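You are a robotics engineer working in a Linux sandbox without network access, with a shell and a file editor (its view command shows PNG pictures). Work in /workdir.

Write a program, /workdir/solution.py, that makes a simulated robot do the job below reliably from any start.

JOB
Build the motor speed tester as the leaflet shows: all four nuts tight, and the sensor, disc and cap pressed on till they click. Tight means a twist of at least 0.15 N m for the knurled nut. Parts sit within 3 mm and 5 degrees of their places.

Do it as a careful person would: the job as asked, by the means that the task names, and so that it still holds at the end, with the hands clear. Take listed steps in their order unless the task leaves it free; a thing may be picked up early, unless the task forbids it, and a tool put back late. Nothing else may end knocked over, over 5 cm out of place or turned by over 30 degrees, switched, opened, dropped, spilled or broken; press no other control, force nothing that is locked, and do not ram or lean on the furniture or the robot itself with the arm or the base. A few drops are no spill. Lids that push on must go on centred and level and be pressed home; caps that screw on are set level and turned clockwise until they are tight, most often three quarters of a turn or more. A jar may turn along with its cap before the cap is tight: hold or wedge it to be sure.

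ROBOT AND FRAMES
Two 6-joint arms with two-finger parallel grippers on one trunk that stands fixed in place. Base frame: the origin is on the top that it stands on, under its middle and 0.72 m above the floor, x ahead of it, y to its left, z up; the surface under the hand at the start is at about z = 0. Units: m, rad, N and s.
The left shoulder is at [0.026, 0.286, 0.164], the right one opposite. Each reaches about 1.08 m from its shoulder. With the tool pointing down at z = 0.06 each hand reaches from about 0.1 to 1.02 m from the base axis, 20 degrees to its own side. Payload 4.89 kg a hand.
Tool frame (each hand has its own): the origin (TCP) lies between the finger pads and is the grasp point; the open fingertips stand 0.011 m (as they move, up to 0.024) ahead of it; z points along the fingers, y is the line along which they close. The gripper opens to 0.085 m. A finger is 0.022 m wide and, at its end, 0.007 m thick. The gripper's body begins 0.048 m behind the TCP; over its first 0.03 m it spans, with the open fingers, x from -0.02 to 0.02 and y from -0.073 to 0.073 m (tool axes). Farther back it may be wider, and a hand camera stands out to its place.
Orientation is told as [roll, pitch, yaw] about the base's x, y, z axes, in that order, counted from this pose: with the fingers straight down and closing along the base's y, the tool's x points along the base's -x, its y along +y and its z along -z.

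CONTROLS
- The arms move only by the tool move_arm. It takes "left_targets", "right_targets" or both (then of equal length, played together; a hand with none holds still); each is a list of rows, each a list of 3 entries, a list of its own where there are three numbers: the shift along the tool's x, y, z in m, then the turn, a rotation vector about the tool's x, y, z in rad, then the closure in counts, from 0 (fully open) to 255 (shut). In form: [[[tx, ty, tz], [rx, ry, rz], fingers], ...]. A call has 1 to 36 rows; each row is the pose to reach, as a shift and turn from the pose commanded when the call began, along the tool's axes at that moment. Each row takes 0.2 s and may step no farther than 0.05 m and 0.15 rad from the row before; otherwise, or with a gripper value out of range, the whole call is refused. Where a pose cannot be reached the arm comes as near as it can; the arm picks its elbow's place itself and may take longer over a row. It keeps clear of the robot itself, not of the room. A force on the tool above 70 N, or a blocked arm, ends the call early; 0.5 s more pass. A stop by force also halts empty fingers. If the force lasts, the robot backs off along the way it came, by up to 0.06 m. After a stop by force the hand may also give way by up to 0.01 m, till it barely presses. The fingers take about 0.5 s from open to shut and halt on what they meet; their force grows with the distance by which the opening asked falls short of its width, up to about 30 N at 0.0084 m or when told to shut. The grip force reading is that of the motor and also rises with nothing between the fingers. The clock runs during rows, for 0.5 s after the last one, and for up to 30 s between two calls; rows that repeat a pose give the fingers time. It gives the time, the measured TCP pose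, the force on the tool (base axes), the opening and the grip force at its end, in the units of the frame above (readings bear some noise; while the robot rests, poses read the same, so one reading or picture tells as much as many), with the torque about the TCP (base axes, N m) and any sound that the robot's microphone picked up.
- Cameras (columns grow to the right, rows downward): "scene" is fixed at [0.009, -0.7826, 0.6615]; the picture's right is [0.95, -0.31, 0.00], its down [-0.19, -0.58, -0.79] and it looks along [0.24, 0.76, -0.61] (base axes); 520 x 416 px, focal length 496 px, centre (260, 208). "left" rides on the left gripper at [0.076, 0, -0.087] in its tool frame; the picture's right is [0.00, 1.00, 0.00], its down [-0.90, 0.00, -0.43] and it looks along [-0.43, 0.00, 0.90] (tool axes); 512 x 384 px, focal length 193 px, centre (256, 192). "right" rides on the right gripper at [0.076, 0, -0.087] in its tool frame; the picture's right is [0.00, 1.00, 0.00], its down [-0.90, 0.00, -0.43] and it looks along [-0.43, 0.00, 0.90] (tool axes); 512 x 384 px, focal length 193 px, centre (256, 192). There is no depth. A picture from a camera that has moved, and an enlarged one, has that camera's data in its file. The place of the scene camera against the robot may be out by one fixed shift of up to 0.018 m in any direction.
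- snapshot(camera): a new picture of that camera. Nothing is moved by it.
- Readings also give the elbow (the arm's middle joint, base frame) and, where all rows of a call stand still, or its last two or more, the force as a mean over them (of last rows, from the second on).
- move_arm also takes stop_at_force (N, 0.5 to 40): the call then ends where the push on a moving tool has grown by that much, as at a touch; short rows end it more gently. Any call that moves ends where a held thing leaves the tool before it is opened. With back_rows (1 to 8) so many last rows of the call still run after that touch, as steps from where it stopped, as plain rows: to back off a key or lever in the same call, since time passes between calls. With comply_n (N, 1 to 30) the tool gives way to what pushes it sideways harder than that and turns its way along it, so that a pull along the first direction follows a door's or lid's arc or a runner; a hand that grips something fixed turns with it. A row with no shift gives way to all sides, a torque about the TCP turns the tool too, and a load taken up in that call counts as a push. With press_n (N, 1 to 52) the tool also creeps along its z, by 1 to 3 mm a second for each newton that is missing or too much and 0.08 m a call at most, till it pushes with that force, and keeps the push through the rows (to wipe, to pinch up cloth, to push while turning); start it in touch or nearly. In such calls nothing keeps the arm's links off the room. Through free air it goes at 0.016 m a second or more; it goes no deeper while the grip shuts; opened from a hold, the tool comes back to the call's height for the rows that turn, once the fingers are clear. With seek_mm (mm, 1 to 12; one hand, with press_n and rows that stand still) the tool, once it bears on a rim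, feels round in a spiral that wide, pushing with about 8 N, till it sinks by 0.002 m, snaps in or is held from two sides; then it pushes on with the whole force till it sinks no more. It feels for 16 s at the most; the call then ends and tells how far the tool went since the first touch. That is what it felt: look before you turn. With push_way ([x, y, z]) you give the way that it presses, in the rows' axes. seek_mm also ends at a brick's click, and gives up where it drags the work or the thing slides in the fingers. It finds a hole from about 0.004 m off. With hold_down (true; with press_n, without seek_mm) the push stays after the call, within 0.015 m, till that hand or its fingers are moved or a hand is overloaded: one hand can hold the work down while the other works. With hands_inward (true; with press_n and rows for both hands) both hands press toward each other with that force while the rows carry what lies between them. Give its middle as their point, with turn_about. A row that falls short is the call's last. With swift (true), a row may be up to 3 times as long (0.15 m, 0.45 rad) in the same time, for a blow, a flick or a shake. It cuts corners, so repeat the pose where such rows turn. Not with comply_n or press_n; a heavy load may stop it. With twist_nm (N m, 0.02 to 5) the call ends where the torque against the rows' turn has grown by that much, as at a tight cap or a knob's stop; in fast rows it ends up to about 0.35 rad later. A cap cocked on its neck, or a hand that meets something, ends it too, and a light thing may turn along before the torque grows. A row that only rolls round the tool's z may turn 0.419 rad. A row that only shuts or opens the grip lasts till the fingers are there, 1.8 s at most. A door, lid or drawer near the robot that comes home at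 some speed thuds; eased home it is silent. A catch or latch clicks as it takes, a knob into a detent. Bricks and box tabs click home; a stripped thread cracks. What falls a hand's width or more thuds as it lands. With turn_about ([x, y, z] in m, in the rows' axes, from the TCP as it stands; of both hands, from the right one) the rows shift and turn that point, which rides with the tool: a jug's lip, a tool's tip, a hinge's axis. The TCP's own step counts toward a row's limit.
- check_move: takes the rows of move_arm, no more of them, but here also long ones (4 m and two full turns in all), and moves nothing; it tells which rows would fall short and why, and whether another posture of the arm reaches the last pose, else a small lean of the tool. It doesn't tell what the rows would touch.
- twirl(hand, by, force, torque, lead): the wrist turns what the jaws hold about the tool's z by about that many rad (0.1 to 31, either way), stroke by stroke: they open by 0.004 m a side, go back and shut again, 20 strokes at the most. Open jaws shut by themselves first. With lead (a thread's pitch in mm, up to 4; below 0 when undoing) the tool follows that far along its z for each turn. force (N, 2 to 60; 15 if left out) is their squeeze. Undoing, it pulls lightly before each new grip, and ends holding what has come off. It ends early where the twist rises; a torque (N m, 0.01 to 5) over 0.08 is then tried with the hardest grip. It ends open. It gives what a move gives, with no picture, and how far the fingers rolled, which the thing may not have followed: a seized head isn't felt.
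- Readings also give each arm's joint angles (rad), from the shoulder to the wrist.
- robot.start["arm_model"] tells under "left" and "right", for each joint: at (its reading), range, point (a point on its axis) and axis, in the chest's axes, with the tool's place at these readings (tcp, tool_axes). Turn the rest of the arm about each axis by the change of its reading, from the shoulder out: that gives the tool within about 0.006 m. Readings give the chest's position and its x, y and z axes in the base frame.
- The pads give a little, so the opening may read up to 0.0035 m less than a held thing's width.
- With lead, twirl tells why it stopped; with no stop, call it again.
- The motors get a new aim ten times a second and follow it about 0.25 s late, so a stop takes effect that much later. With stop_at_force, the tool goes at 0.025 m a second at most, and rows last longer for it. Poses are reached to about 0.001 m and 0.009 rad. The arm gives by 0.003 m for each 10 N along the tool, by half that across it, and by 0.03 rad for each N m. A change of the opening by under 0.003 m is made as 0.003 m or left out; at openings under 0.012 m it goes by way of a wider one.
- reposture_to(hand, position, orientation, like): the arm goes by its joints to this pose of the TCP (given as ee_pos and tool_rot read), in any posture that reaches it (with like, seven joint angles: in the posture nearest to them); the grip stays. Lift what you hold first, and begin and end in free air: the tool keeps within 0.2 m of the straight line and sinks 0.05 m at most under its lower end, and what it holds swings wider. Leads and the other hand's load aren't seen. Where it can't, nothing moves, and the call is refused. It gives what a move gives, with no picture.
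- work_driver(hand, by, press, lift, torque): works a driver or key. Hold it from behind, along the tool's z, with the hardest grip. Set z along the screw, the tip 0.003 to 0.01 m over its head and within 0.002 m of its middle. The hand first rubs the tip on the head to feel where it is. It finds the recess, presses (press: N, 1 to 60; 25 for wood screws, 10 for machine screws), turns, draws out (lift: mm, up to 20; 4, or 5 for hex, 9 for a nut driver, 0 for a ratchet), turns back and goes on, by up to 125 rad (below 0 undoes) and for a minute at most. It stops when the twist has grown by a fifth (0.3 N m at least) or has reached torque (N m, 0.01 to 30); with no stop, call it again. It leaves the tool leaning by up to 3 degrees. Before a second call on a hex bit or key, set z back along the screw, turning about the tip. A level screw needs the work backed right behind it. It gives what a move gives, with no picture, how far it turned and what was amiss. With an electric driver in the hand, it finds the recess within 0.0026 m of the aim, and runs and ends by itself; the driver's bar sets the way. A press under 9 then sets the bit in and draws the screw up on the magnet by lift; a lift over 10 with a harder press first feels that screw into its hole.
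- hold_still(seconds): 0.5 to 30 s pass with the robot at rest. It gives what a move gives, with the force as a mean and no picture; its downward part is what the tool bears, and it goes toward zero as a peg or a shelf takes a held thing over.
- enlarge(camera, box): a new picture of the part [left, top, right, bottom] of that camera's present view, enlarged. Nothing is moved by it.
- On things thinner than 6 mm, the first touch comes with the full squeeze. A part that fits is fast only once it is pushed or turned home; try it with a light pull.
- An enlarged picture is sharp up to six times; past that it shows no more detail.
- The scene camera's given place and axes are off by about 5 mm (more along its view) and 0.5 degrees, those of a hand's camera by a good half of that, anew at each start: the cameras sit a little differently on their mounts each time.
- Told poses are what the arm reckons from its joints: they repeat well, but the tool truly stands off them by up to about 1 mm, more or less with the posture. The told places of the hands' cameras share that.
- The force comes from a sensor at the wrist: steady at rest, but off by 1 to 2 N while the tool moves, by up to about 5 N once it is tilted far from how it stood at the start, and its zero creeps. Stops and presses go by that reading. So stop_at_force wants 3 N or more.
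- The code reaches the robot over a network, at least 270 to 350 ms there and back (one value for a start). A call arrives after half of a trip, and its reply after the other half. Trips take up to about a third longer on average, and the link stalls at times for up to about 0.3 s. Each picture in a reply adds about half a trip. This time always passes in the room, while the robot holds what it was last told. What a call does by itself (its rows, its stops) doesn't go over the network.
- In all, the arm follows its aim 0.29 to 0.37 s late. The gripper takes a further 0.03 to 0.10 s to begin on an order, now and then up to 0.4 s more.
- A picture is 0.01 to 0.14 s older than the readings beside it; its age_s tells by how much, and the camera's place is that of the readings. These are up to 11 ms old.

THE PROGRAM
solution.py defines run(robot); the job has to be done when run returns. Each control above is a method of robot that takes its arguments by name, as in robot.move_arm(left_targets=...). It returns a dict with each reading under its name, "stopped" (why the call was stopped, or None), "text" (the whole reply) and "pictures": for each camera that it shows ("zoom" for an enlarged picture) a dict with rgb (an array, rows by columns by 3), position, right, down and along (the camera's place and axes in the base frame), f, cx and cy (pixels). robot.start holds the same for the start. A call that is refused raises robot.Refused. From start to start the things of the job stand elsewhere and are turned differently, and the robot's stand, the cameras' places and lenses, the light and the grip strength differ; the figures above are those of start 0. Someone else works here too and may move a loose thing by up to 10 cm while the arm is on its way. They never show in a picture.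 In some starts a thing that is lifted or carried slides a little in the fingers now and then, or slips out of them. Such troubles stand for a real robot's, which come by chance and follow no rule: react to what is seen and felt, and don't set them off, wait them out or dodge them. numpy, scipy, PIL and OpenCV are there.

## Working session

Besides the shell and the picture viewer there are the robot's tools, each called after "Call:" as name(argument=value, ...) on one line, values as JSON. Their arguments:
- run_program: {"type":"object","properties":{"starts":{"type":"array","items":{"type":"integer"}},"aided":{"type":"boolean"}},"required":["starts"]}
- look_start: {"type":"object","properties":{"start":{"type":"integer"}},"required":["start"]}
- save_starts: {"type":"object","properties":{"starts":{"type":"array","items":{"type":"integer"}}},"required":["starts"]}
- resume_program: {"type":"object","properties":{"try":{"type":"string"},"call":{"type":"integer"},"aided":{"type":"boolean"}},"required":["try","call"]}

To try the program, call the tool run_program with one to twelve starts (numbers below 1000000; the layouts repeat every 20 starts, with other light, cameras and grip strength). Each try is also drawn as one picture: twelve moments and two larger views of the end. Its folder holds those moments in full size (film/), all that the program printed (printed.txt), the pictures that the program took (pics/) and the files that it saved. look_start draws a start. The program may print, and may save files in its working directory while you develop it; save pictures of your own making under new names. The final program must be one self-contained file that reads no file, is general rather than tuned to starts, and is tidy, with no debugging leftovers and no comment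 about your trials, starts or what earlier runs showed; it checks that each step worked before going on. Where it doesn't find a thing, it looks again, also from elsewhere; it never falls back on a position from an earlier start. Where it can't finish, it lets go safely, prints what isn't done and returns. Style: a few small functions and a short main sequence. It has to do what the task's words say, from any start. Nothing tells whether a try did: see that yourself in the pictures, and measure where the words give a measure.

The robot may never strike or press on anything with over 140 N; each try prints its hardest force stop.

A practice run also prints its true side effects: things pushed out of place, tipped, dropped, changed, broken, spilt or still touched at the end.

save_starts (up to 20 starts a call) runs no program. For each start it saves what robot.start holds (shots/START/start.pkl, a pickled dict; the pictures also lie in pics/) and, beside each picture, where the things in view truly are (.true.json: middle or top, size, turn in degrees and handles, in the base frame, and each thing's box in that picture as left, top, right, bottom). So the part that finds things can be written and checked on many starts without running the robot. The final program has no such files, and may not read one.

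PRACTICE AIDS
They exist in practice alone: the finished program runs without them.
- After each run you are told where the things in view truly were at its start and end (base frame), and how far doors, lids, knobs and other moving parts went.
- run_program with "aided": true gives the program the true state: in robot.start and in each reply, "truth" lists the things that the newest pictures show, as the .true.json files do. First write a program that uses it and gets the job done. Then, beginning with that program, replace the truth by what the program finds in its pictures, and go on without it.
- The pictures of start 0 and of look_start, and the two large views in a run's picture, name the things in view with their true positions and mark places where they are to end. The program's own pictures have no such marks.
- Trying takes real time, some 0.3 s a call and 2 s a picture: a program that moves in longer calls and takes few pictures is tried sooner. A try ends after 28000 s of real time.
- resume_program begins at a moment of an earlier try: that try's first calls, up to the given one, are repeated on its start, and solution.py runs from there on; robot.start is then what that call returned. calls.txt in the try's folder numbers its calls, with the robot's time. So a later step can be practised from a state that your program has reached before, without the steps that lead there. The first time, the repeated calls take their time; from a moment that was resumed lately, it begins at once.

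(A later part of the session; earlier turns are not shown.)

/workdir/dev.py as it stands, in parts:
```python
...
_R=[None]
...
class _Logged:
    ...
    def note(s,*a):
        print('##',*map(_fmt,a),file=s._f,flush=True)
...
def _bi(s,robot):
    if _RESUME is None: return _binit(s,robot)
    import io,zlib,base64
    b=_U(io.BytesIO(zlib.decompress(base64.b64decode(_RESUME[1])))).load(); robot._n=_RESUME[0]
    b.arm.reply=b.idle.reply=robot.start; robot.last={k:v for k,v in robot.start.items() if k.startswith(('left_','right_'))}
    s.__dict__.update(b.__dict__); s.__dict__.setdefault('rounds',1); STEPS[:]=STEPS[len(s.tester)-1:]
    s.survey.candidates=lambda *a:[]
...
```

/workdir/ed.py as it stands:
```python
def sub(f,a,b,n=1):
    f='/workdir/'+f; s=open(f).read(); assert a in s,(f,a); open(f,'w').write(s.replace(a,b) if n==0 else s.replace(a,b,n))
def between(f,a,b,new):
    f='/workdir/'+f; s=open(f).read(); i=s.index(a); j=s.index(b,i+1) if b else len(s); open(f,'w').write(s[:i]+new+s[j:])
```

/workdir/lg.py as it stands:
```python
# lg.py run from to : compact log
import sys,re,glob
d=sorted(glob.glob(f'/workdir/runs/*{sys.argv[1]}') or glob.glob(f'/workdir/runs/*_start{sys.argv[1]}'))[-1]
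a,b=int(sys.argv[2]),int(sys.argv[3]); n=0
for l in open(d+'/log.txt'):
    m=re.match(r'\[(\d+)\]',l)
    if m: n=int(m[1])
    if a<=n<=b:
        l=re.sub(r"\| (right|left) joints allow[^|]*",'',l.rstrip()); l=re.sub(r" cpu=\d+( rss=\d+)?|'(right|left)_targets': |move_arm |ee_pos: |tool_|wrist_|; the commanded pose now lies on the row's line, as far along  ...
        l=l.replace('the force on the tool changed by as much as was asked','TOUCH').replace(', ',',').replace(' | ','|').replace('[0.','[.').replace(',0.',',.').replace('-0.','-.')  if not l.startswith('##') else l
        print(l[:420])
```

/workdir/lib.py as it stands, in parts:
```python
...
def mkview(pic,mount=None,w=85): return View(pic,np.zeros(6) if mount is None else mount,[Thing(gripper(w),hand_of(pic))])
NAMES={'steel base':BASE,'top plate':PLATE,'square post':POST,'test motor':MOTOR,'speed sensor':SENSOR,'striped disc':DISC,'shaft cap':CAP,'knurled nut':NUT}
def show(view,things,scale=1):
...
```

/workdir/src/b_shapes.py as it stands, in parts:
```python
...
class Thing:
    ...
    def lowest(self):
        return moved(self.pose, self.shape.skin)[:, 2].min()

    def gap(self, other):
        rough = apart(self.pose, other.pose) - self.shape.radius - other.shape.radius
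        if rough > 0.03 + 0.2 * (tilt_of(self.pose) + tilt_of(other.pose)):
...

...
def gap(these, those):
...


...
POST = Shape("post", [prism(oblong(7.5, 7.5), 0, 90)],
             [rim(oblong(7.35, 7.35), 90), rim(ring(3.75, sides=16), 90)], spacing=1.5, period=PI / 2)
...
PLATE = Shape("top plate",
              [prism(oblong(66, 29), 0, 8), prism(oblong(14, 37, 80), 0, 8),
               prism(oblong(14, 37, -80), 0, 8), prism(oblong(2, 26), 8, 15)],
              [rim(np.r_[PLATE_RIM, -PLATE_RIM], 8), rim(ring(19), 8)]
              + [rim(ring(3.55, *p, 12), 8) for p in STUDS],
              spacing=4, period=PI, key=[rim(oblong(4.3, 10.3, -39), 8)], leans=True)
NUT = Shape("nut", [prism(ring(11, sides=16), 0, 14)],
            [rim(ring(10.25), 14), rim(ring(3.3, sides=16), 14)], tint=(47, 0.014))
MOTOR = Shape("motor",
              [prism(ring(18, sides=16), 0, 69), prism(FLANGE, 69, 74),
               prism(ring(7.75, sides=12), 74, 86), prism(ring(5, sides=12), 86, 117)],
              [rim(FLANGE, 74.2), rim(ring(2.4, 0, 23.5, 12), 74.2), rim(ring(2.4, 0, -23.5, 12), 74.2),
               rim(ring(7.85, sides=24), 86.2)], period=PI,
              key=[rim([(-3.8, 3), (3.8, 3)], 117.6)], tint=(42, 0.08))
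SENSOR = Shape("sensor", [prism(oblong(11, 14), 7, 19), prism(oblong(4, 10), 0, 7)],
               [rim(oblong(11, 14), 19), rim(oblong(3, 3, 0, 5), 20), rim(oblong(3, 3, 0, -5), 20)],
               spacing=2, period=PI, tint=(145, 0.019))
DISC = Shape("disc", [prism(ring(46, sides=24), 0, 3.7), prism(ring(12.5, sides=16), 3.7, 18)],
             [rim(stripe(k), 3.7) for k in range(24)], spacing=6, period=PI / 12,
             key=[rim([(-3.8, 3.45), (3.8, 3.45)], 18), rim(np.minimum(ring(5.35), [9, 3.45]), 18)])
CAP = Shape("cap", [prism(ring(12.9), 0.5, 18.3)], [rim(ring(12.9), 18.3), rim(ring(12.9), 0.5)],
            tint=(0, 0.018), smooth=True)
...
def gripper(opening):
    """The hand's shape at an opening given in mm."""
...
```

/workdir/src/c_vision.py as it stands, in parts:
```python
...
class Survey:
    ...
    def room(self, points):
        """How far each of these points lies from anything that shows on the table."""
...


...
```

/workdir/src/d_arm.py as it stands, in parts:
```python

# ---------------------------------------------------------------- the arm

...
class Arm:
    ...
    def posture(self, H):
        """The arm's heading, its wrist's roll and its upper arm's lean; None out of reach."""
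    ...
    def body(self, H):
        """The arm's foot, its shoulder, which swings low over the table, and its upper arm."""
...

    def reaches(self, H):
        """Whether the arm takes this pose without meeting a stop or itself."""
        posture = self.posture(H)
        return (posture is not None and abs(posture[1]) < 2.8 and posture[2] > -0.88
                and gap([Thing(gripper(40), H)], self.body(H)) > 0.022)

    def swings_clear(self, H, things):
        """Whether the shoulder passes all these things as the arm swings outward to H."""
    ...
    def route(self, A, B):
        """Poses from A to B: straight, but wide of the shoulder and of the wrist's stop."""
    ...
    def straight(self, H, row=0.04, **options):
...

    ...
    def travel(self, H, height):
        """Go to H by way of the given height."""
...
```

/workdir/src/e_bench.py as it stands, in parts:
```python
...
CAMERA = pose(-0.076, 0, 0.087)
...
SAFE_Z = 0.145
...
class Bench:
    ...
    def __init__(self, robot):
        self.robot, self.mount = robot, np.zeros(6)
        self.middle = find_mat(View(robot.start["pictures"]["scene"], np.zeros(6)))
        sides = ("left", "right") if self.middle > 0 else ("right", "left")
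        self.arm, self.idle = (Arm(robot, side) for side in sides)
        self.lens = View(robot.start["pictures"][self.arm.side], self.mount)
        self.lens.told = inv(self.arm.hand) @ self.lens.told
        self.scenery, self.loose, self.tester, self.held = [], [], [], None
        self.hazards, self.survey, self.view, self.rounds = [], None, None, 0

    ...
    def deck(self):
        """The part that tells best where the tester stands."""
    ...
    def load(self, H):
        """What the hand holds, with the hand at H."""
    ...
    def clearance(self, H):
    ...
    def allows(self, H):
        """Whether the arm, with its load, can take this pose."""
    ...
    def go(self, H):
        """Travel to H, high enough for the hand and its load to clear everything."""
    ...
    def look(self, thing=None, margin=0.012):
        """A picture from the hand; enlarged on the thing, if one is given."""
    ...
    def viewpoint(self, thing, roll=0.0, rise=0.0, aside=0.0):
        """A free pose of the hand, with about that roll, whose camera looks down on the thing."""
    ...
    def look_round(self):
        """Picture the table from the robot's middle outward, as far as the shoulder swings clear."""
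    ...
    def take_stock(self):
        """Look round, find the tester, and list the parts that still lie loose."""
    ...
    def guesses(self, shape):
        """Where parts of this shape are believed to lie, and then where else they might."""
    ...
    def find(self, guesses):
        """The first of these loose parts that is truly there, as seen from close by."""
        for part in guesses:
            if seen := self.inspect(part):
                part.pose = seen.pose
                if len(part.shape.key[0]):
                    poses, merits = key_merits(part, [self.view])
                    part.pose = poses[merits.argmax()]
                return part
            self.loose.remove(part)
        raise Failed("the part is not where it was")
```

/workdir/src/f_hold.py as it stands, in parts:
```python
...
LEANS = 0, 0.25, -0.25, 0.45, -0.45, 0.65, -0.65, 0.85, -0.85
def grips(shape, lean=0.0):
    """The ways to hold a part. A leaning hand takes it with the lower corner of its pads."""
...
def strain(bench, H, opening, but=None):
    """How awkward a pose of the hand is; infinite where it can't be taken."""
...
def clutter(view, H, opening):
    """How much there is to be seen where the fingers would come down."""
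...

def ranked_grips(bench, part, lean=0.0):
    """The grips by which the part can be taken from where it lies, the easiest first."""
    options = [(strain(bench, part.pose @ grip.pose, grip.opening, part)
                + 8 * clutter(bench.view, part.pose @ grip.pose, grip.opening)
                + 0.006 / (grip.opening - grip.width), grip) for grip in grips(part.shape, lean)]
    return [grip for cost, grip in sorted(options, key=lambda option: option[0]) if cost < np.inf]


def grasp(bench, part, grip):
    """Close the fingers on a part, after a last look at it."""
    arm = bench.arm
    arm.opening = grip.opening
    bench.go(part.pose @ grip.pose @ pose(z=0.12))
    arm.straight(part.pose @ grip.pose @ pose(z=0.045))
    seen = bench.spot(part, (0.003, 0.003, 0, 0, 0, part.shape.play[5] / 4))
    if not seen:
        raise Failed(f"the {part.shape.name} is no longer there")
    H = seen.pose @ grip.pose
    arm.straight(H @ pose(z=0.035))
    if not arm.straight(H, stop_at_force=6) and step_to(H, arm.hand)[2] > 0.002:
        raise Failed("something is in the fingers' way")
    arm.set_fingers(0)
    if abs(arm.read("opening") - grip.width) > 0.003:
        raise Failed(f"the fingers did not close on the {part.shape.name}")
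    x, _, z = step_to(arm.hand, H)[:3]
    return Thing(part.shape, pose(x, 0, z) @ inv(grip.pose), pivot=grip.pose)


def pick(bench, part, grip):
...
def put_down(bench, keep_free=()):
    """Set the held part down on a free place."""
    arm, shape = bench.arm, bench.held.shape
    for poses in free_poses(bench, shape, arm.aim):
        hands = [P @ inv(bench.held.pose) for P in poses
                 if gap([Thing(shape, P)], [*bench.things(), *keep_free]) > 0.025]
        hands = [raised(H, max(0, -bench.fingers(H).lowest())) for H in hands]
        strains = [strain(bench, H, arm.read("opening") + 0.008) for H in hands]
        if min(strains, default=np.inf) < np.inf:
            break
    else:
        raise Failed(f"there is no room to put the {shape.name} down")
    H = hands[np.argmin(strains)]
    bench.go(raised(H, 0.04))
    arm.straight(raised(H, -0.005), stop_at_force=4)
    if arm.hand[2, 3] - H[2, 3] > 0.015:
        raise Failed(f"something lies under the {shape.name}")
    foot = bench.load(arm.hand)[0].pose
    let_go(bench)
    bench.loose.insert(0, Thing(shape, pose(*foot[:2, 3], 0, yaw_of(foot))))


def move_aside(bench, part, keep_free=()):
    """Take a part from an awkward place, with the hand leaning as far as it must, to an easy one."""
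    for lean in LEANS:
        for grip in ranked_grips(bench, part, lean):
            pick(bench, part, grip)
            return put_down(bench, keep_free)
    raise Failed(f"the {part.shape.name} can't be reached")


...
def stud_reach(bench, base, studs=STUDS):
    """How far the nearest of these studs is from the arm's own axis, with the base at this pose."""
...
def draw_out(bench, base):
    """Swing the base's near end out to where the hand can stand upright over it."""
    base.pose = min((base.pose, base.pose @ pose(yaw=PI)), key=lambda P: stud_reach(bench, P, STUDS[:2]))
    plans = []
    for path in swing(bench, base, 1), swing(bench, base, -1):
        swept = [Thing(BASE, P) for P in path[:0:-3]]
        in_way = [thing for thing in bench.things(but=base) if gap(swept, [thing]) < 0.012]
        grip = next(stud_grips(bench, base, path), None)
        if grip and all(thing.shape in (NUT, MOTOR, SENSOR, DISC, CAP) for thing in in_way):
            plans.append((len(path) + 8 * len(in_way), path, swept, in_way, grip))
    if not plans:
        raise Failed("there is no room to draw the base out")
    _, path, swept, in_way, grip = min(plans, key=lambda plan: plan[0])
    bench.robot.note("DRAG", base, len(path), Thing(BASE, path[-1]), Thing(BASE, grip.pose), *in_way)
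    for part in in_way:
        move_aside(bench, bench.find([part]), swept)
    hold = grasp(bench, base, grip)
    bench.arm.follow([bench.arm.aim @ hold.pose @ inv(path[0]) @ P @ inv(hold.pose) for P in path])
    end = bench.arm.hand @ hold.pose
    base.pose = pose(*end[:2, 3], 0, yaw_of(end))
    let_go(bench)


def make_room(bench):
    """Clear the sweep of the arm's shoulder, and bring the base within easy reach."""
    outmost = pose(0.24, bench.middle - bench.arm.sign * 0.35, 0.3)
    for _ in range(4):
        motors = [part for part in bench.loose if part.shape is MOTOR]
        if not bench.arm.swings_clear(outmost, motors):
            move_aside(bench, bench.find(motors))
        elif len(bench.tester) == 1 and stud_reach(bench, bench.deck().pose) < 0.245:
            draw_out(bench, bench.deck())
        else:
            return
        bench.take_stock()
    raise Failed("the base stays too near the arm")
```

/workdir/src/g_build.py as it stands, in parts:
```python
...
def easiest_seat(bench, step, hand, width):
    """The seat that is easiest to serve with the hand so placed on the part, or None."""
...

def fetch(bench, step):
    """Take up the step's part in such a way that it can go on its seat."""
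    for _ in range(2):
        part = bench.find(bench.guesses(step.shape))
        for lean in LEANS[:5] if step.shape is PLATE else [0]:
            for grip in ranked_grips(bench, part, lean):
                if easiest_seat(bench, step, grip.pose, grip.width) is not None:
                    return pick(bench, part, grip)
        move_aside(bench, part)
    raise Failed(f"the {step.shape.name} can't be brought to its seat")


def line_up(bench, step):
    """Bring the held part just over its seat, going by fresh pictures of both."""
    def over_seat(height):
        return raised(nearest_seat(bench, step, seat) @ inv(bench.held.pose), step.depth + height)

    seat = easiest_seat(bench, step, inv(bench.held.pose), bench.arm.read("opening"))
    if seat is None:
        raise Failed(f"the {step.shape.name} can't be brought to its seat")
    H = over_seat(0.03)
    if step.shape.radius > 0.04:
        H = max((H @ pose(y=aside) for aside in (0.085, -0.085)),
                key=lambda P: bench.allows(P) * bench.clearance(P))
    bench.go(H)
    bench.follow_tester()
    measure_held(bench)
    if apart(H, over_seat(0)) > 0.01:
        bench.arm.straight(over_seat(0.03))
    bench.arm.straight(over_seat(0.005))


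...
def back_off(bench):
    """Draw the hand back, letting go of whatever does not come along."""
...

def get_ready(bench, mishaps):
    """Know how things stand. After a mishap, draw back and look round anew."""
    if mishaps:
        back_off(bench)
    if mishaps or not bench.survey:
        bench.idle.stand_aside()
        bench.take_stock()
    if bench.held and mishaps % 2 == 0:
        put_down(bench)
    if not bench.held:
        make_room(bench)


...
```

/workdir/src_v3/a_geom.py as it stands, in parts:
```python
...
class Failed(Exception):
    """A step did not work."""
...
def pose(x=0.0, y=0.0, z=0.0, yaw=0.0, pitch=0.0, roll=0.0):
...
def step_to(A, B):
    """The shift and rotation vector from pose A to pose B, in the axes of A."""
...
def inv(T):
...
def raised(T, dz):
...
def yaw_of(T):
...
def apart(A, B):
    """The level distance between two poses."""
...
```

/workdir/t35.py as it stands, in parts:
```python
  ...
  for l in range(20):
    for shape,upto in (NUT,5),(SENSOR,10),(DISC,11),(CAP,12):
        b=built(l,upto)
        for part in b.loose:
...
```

```bash
cd /workdir && grep '^##' runs/022_start70/log.txt | cut -c1-200 | grep -n 'STOCK\|STEP\|FAILED\|inspect.*<nut \[[0-9.]*, [0-9.]*, 0' | sed -n 1,30p; python3 lg.py 022_start70 196 202 | cut -c1-250
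```

```text
8:## STOCK peg b(370,671)0.62 top p(470,443)0.85 nut(492,673)0.88 nut(170,513)0.85 nut(310,703)0.47 nut(376,749)0.46 motor(234,335)0.68 senso(330,205)0.65 disc(436,257)0.73 cap(108,223)0.87
13:## STOCK peg b(370,673)0.67 top p(470,443)0.86 nut(220,709)0.92 nut(226,817)0.90 nut(492,673)0.89 nut(170,515)0.64 motor(360,335)0.62 senso(330,205)0.66 disc(436,257)0.75 cap(108,223)0.81
17:## STOCK peg b(370,673)0.66 top p(470,443)0.86 nut(220,709)0.92 nut(170,515)0.91 nut(492,673)0.90 nut(226,817)0.89 motor(360,333)0.64 senso(330,205)0.65 disc(436,257)0.73 cap(110,223)0.91
18:## STEP 1 post after call 71 t 161.3
27:## STEP 2 post after call 91 t 204.1
36:## STEP 3 post after call 111 t 243.3
47:## STEP 4 post after call 133 t 291.0
61:## STEP 5 top plate after call 159 t 333.1
70:## STEP 6 nut after call 179 t 372.1
71:## M inspect [181] <nut [219.5, 708.4, 0.0] yaw0.0 tilt0.0 s1.00> d [-0.5, -0.6, 0.0] [0.0, 0.0, 0.0]
73:## FAILED the fingers did not close on the nut
75:## STOCK peg b(370,673)0.84 nut(226,817)0.91 nut(170,515)0.89 nut(494,673)0.89 nut(160,703)0.86 motor(360,335)0.63 senso(330,205)0.66 disc(436,257)0.76 cap(108,223)0.88
76:## STEP 6 nut after call 203 t 421.6
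79:## M inspect [209] <nut [226.4, 816.6, 0.0] yaw0.0 tilt0.0 s0.83> d [0.4, -0.4, 0.0] [0.0, 0.0, 0.0]
90:## STEP 7 nut after call 232 t 628.5
91:## M inspect [234] <nut [169.9, 515.1, 0.0] yaw0.0 tilt0.0 s0.71> d [-0.1, 0.1, 0.0] [0.0, 0.0, 0.0]
93:## M inspect [248] <nut [239.5, 649.7, 0.0] yaw-45.0 tilt0.0 s0.98> d [0.3, -0.4, 0.0] [0.0, 0.0, -0.0]
104:## STEP 8 nut after call 271 t 860.2
105:## M inspect [273] <nut [493.0, 672.7, 0.0] yaw0.0 tilt0.0 s0.96> d [-1.0, -0.3, 0.0] [0.0, 0.0, 0.0]
116:## STEP 9 nut after call 296 t 1073.3
117:## M inspect [298] <nut [160.4, 702.8, 0.0] yaw0.0 tilt0.0 s0.83> d [0.4, -0.2, 0.0] [0.0, 0.0, 0.0]
128:## STEP 10 motor after call 321 t 1294.7
138:## STEP 11 sensor after call 341 t 1336.4
148:## STEP 12 disc after call 362 t 1379.1
159:## STEP 13 cap after call 384 t 1423.2
[196] {6 rows last [.2163,-.0,.0394] [.0,.0,.0] 231} <look_round/go/travel>
    time: 408.5|[.2909,.4995,.2804]|rot: [.0,.18,.002]|force: [.4,.0,-.3]|torque: [.02,.05,.0]|opening: 0.008|grip_force: 0.0 
[197] snapshot {camera: left} <take_stock/look_round/look>
[198] {10 rows last [-.2164,.29,-.0395] [-.0,.0,-.0] 231} <look_round/go/travel>
    time: 412.8|[.5108,.7892,.2812]|rot: [.0,.182,.002]|force: [-.8,-.3,-.2]|torque: [.04,-.14,-.01]|opening: 0.008|grip_force: 0.0 
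[199] snapshot {camera: left} <take_stock/look_round/look>
[200] {6 rows last [.2164,.0,.0395] [.0,.0,.0] 231} <look_round/go/travel>
    time: 416.3|[.2912,.7894,.2807]|rot: [.002,.18,.002]|force: [.3,.0,.1]|torque: [.03,.03,.01]|opening: 0.008|grip_force: 0.0 
[201] snapshot {camera: left} <take_stock/look_round/look>
[202] {8 rows last [-.1144,-.2688,.0273] [.071,-.171,-.783] 231} <inspect/go/travel>
    time: 421.6|[.3983,.5204,.2335]|rot: [.003,.0,.789]|force: [-.2,-.1,.2]|torque: [.04,-.03,.0]|opening: 0.008|grip_force: 0.0 
```

```bash
cd /workdir && python3 - <<'E'
from ed import *
sub('src/d_arm.py','''        return (posture is not None and abs(posture[1]) < 2.8 and posture[2] > -0.88
                and gap([Thing(gripper(40), H)], self.body(H)) > 0.022)''','''        return (posture is not None and abs(posture[1]) < 2.8 and posture[2] > -0.88
                and all(Thing(gripper(40), H).gap(link) > margin
                        for link, margin in zip(self.body(H), (0.015, 0.022, 0.022))))''')
sub('src/e_bench.py','''        """The first of these loose parts that is truly there, as seen from close by."""''','''        """The first of these loose parts that is truly there, as seen from close by, or None."""''')
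sub('src/e_bench.py','''            self.loose.remove(part)
        raise Failed("the part is not where it was")
''','''            self.loose.remove(part)
''')
sub('src/e_bench.py','''self.hazards, self.survey, self.view, self.rounds = [], None, None, 0''','''self.hazards, self.tried, self.survey, self.view, self.rounds = [], [], None, None, 0''')
between('src/f_hold.py','def ranked_grips','def grasp','''def ranked_grips(bench, part, leans=(0.0,)):
    """The grips by which the part can be taken from where it lies: upright, easy and untried ones first."""
    def cost(grip):
        H = part.pose @ grip.pose
        return (strain(bench, H, grip.opening, part) + 8 * clutter(bench.view, H, grip.opening)
                + 0.006 / (grip.opening - grip.width)
                + 3 * sum(abs(step_to(H, tried) * [9, 9, 9, 1, 1, 1]).max() < 0.1 for tried in bench.tried))

    for lean in leans:
        options = sorted(((cost(grip), grip) for grip in grips(part.shape, lean)), key=lambda pair: pair[0])
        yield from (grip for price, grip in options if price < np.inf)


''')
sub('src/f_hold.py','''    arm.opening = grip.opening
    bench.go(''','''    arm.opening = grip.opening
    bench.tried.append(part.pose @ grip.pose)
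    bench.go(''')
between('src/f_hold.py','def move_aside','# ------','''def move_aside(bench, part, keep_free=()):
    """Take a part from an awkward place, with the hand leaning as far as it must, to an easy one."""
    for grip in ranked_grips(bench, part, LEANS):
        pick(bench, part, grip)
        return put_down(bench, keep_free)


''')
sub('src/f_hold.py','''    for part in in_way:
        move_aside(bench, bench.find([part]), swept)
''','''    for part in in_way:
        if bench.find([part]) and not move_aside(bench, part, swept):
            raise Failed(f"the {part.shape.name} is in the base's way")
''')
sub('src/f_hold.py','''    bench.loose.insert(0, Thing(shape, pose(*foot[:2, 3], 0, yaw_of(foot))))
''','''    bench.loose.insert(0, Thing(shape, pose(*foot[:2, 3], 0, yaw_of(foot))))
    return bench.loose[0]
''')
between('src/f_hold.py','def make_room',None,'''def make_room(bench):
    """Clear the sweep of the arm's shoulder, and bring the base within easy reach."""
    outmost = pose(0.24, bench.middle - bench.arm.sign * 0.35, 0.3)
    for _ in range(4):
        motors = [part for part in bench.loose if part.shape is MOTOR]
        if not bench.arm.swings_clear(outmost, motors):
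            if motor := bench.find(motors):
                move_aside(bench, motor)
        elif len(bench.tester) == 1 and stud_reach(bench, bench.deck().pose) < 0.245:
            draw_out(bench, bench.deck())
        else:
            return
        bench.take_stock()
    raise Failed("there is no room for the arm to work")


def gather(bench):
    """Bring parts out from beside the arm's foot, before the tester bars the way there."""
    for part in list(bench.loose):
        if apart(part.pose, pose(*bench.arm.shoulder)) < 0.17 and bench.find([part]):
            move_aside(bench, part)
''')
between('src/g_build.py','def fetch','def line_up','''def fetch(bench, step):
    """Take up the step's part in such a way that it can go on its seat."""
    for _ in range(2):
        part = bench.find(bench.guesses(step.shape))
        if not part:
            raise Failed(f"the {step.shape.name} is not to be seen")
        for grip in ranked_grips(bench, part, LEANS[:5] if step.shape is PLATE else [0]):
            if easiest_seat(bench, step, grip.pose, grip.width) is not None:
                return pick(bench, part, grip)
        if not move_aside(bench, part):
            break
    raise Failed(f"the {step.shape.name} can't be reached")


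''')
sub('src/g_build.py','''            get_ready(bench, mishaps)
''','''            get_ready(bench, mishaps)
            if not begun and not bench.held:
                gather(bench)
''')
sub('dev.py',"s.__dict__.setdefault('rounds',1);","s.__dict__.setdefault('rounds',1); s.__dict__.setdefault('tried',[]);")
E
cat > x_drop.py <<'E'
ATTEMPTS=3
def fit(bench,step,again):
    "dev: let go of parts in mid-air and picture how they lie"
    R=_R[0]; arm=bench.arm; R.note('GATHERED',*bench.loose)
    dice=np.random.default_rng(int(bench.robot.start['pictures']['scene']['rgb'].sum())%99991)
    for shape in POST,POST,NUT,NUT,NUT,SENSOR,CAP,MOTOR,DISC:
        try:
            part=bench.find(bench.guesses(shape)); grip=next(ranked_grips(bench,part),None) if part else None
            if not grip: R.note('SKIP',shape.name); continue
            pick(bench,part,grip)
            top=raised(arm.aim,SAFE_Z-bench.load(arm.aim)[0].lowest()); arm.straight(top)
            for _ in range(200):
                to=top.copy(); to[:2,3]+=dice.uniform(-.2,.2,2)
                path=arm.route(top,to); mid=path[len(path)//2]
                if len(path)>=4 and bench.allows(to) and bench.clearance(to)>.02 and bench.survey.room(mid[None,None,:2,3])[0,0]>.03 and abs(mid[1,3]-bench.middle)<.3 and mid[0,3]>.2: break
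            rows=arm.rows(path+path[-1:]); k=max(0,len(path)//2-1)
            for row in rows[f'{arm.side}_targets'][k:]: row[2]=int(255*(1-(grip.width+.02)/.085))
            arm.opening=grip.width+.02; bench.held=None
            r=R.move_arm(**rows); arm.reply=r; arm.aim=arm.hand
            R.note('DROPPED',shape.name,mid[:3,3],r['stopped'])
            arm.travel(pose(*mid[:2,3],.38,yaw_of(arm.aim),.1)@inv(CAMERA),.3) if bench.allows(pose(*mid[:2,3],.38,yaw_of(arm.aim),.1)@inv(CAMERA)) else 0
            bench.look()
            name={POST:'square post',NUT:'knurled nut',SENSOR:'speed sensor',CAP:'shaft cap',MOTOR:'test motor',DISC:'striped disc'}[shape]
            T=[t for t in R.truth if t['name']==name and all(np.hypot(*(np.array(t['centre'][:2])-p.pose[:2,3]))>.006 for p in bench.loose if p.shape is shape)]
            if T:
                t=min(T,key=lambda t:np.hypot(*(np.array(t['centre'][:2])-mid[:2,3]))); R.note('LANDED',t,'from',mid[:2,3])
                ghost=Thing(DISC if shape in(POST,MOTOR,DISC) else CAP,pose(*t['centre'][:2]))
                bench.go(bench.viewpoint(ghost)); bench.look(ghost,.03); R.note('CLOSE',R._n,shape.name)
                bench.scenery.append(ghost)
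        except (Failed,R.Refused) as e:
            R.note('ERR',e); back_off(bench)
    R.note('FINAL',R._n); bench.look_round()
    raise _Stop
E
EXTRA=x_drop.py ./build.sh && python3 t35.py | grep -v '^ '
```

```text
0 cap 0.16 {0.45: 3, -0.45: 4, 0.65: 7, -0.65: 4, 0.85: 10, -0.85: 4}
3 sensor 0.174 {-0.25: 1, 0.45: 1, -0.45: 1, 0.65: 1, -0.65: 1, 0.85: 1}
4 cap 0.13 {}
5 nut 0.199 {0.25: 4, -0.25: 4, 0.45: 8, -0.45: 4, 0.65: 9, -0.65: 4, 0.85: 7}
5 sensor 0.117 {-0.65: 1}
5 cap 0.167 {0.45: 3, -0.45: 4, 0.65: 7, -0.65: 4, 0.85: 8, -0.85: 3}
6 sensor 0.154 {0.65: 2, -0.65: 1, 0.85: 2, -0.85: 1}
6 cap 0.139 {-0.45: 2, 0.65: 2, -0.65: 2, 0.85: 3, -0.85: 3}
8 disc 0.181 {-0.25: 3, 0.45: 6, -0.45: 5, 0.65: 9, -0.65: 4, 0.85: 9, -0.85: 4}
9 cap 0.179 {-0.25: 2, 0.45: 6, -0.45: 4, 0.65: 9, -0.65: 5, 0.85: 8, -0.85: 4}
10 nut 0.145 {}
12 nut 0.171 {0.45: 4, -0.45: 1}
12 disc 0.128 {0.65: 3, -0.65: 4, 0.85: 7, -0.85: 3}
14 nut 0.195 {0.25: 3, 0.85: 1}
14 sensor 0.13 {0.65: 1, -0.65: 1, 0.85: 1}
15 cap 0.139 {-0.45: 3, 0.65: 4, -0.65: 4, 0.85: 8, -0.85: 3}
18 disc 0.173 {-0.25: 2, 0.45: 5, -0.45: 4, 0.65: 8, -0.65: 4, 0.85: 8, -0.85: 4}
19 nut 0.157 {0.45: 1, -0.45: 1}
```

```bash
cd /workdir && sed -e 's/for shape,upto in (NUT,5),(SENSOR,10),(DISC,11),(CAP,12)/for shape,upto in (NUT,0),(SENSOR,0),(DISC,0),(CAP,0)/; s/r<.2:/r<.172:/; s/b=built(l,upto)/b=built(l,upto); b.loose=[t for t in b.loose if t.shape is not MOTOR or apart(t.pose,pose(*b.arm.shoulder))>.2]/' t35.py > t37.py && python3 t37.py | cut -c1-330
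```

```text
0 cap 0.16 {0.45: 3, -0.45: 4, 0.65: 7, -0.65: 4, 0.85: 10, -0.85: 3}
4 cap 0.13 {-0.45: 2, 0.65: 1, -0.65: 2, 0.85: 1}
5 sensor 0.117 {-0.65: 1}
5 cap 0.167 {0.45: 3, -0.45: 4, 0.65: 7, -0.65: 4, 0.85: 8, -0.85: 3}
6 sensor 0.154 {0.65: 2, -0.65: 1, 0.85: 2, -0.85: 1}
6 cap 0.139 {-0.45: 2, 0.65: 4, -0.65: 3, 0.85: 3, -0.85: 2}
10 nut 0.145 {-0.45: 3, 0.65: 5, -0.65: 3, 0.85: 6}
12 nut 0.171 {-0.25: 1, 0.45: 4, -0.45: 2, 0.65: 6, -0.65: 2, 0.85: 4, -0.85: 1}
12 disc 0.128 {0.65: 3, -0.65: 4, 0.85: 7, -0.85: 3}
14 sensor 0.13 {0.65: 1, -0.65: 1, 0.85: 1}
15 cap 0.139 {-0.45: 3, 0.65: 4, -0.65: 4, 0.85: 8, -0.85: 2}
19 nut 0.157 {0.45: 3, -0.45: 3, 0.65: 1, -0.65: 1, 0.85: 4}
```

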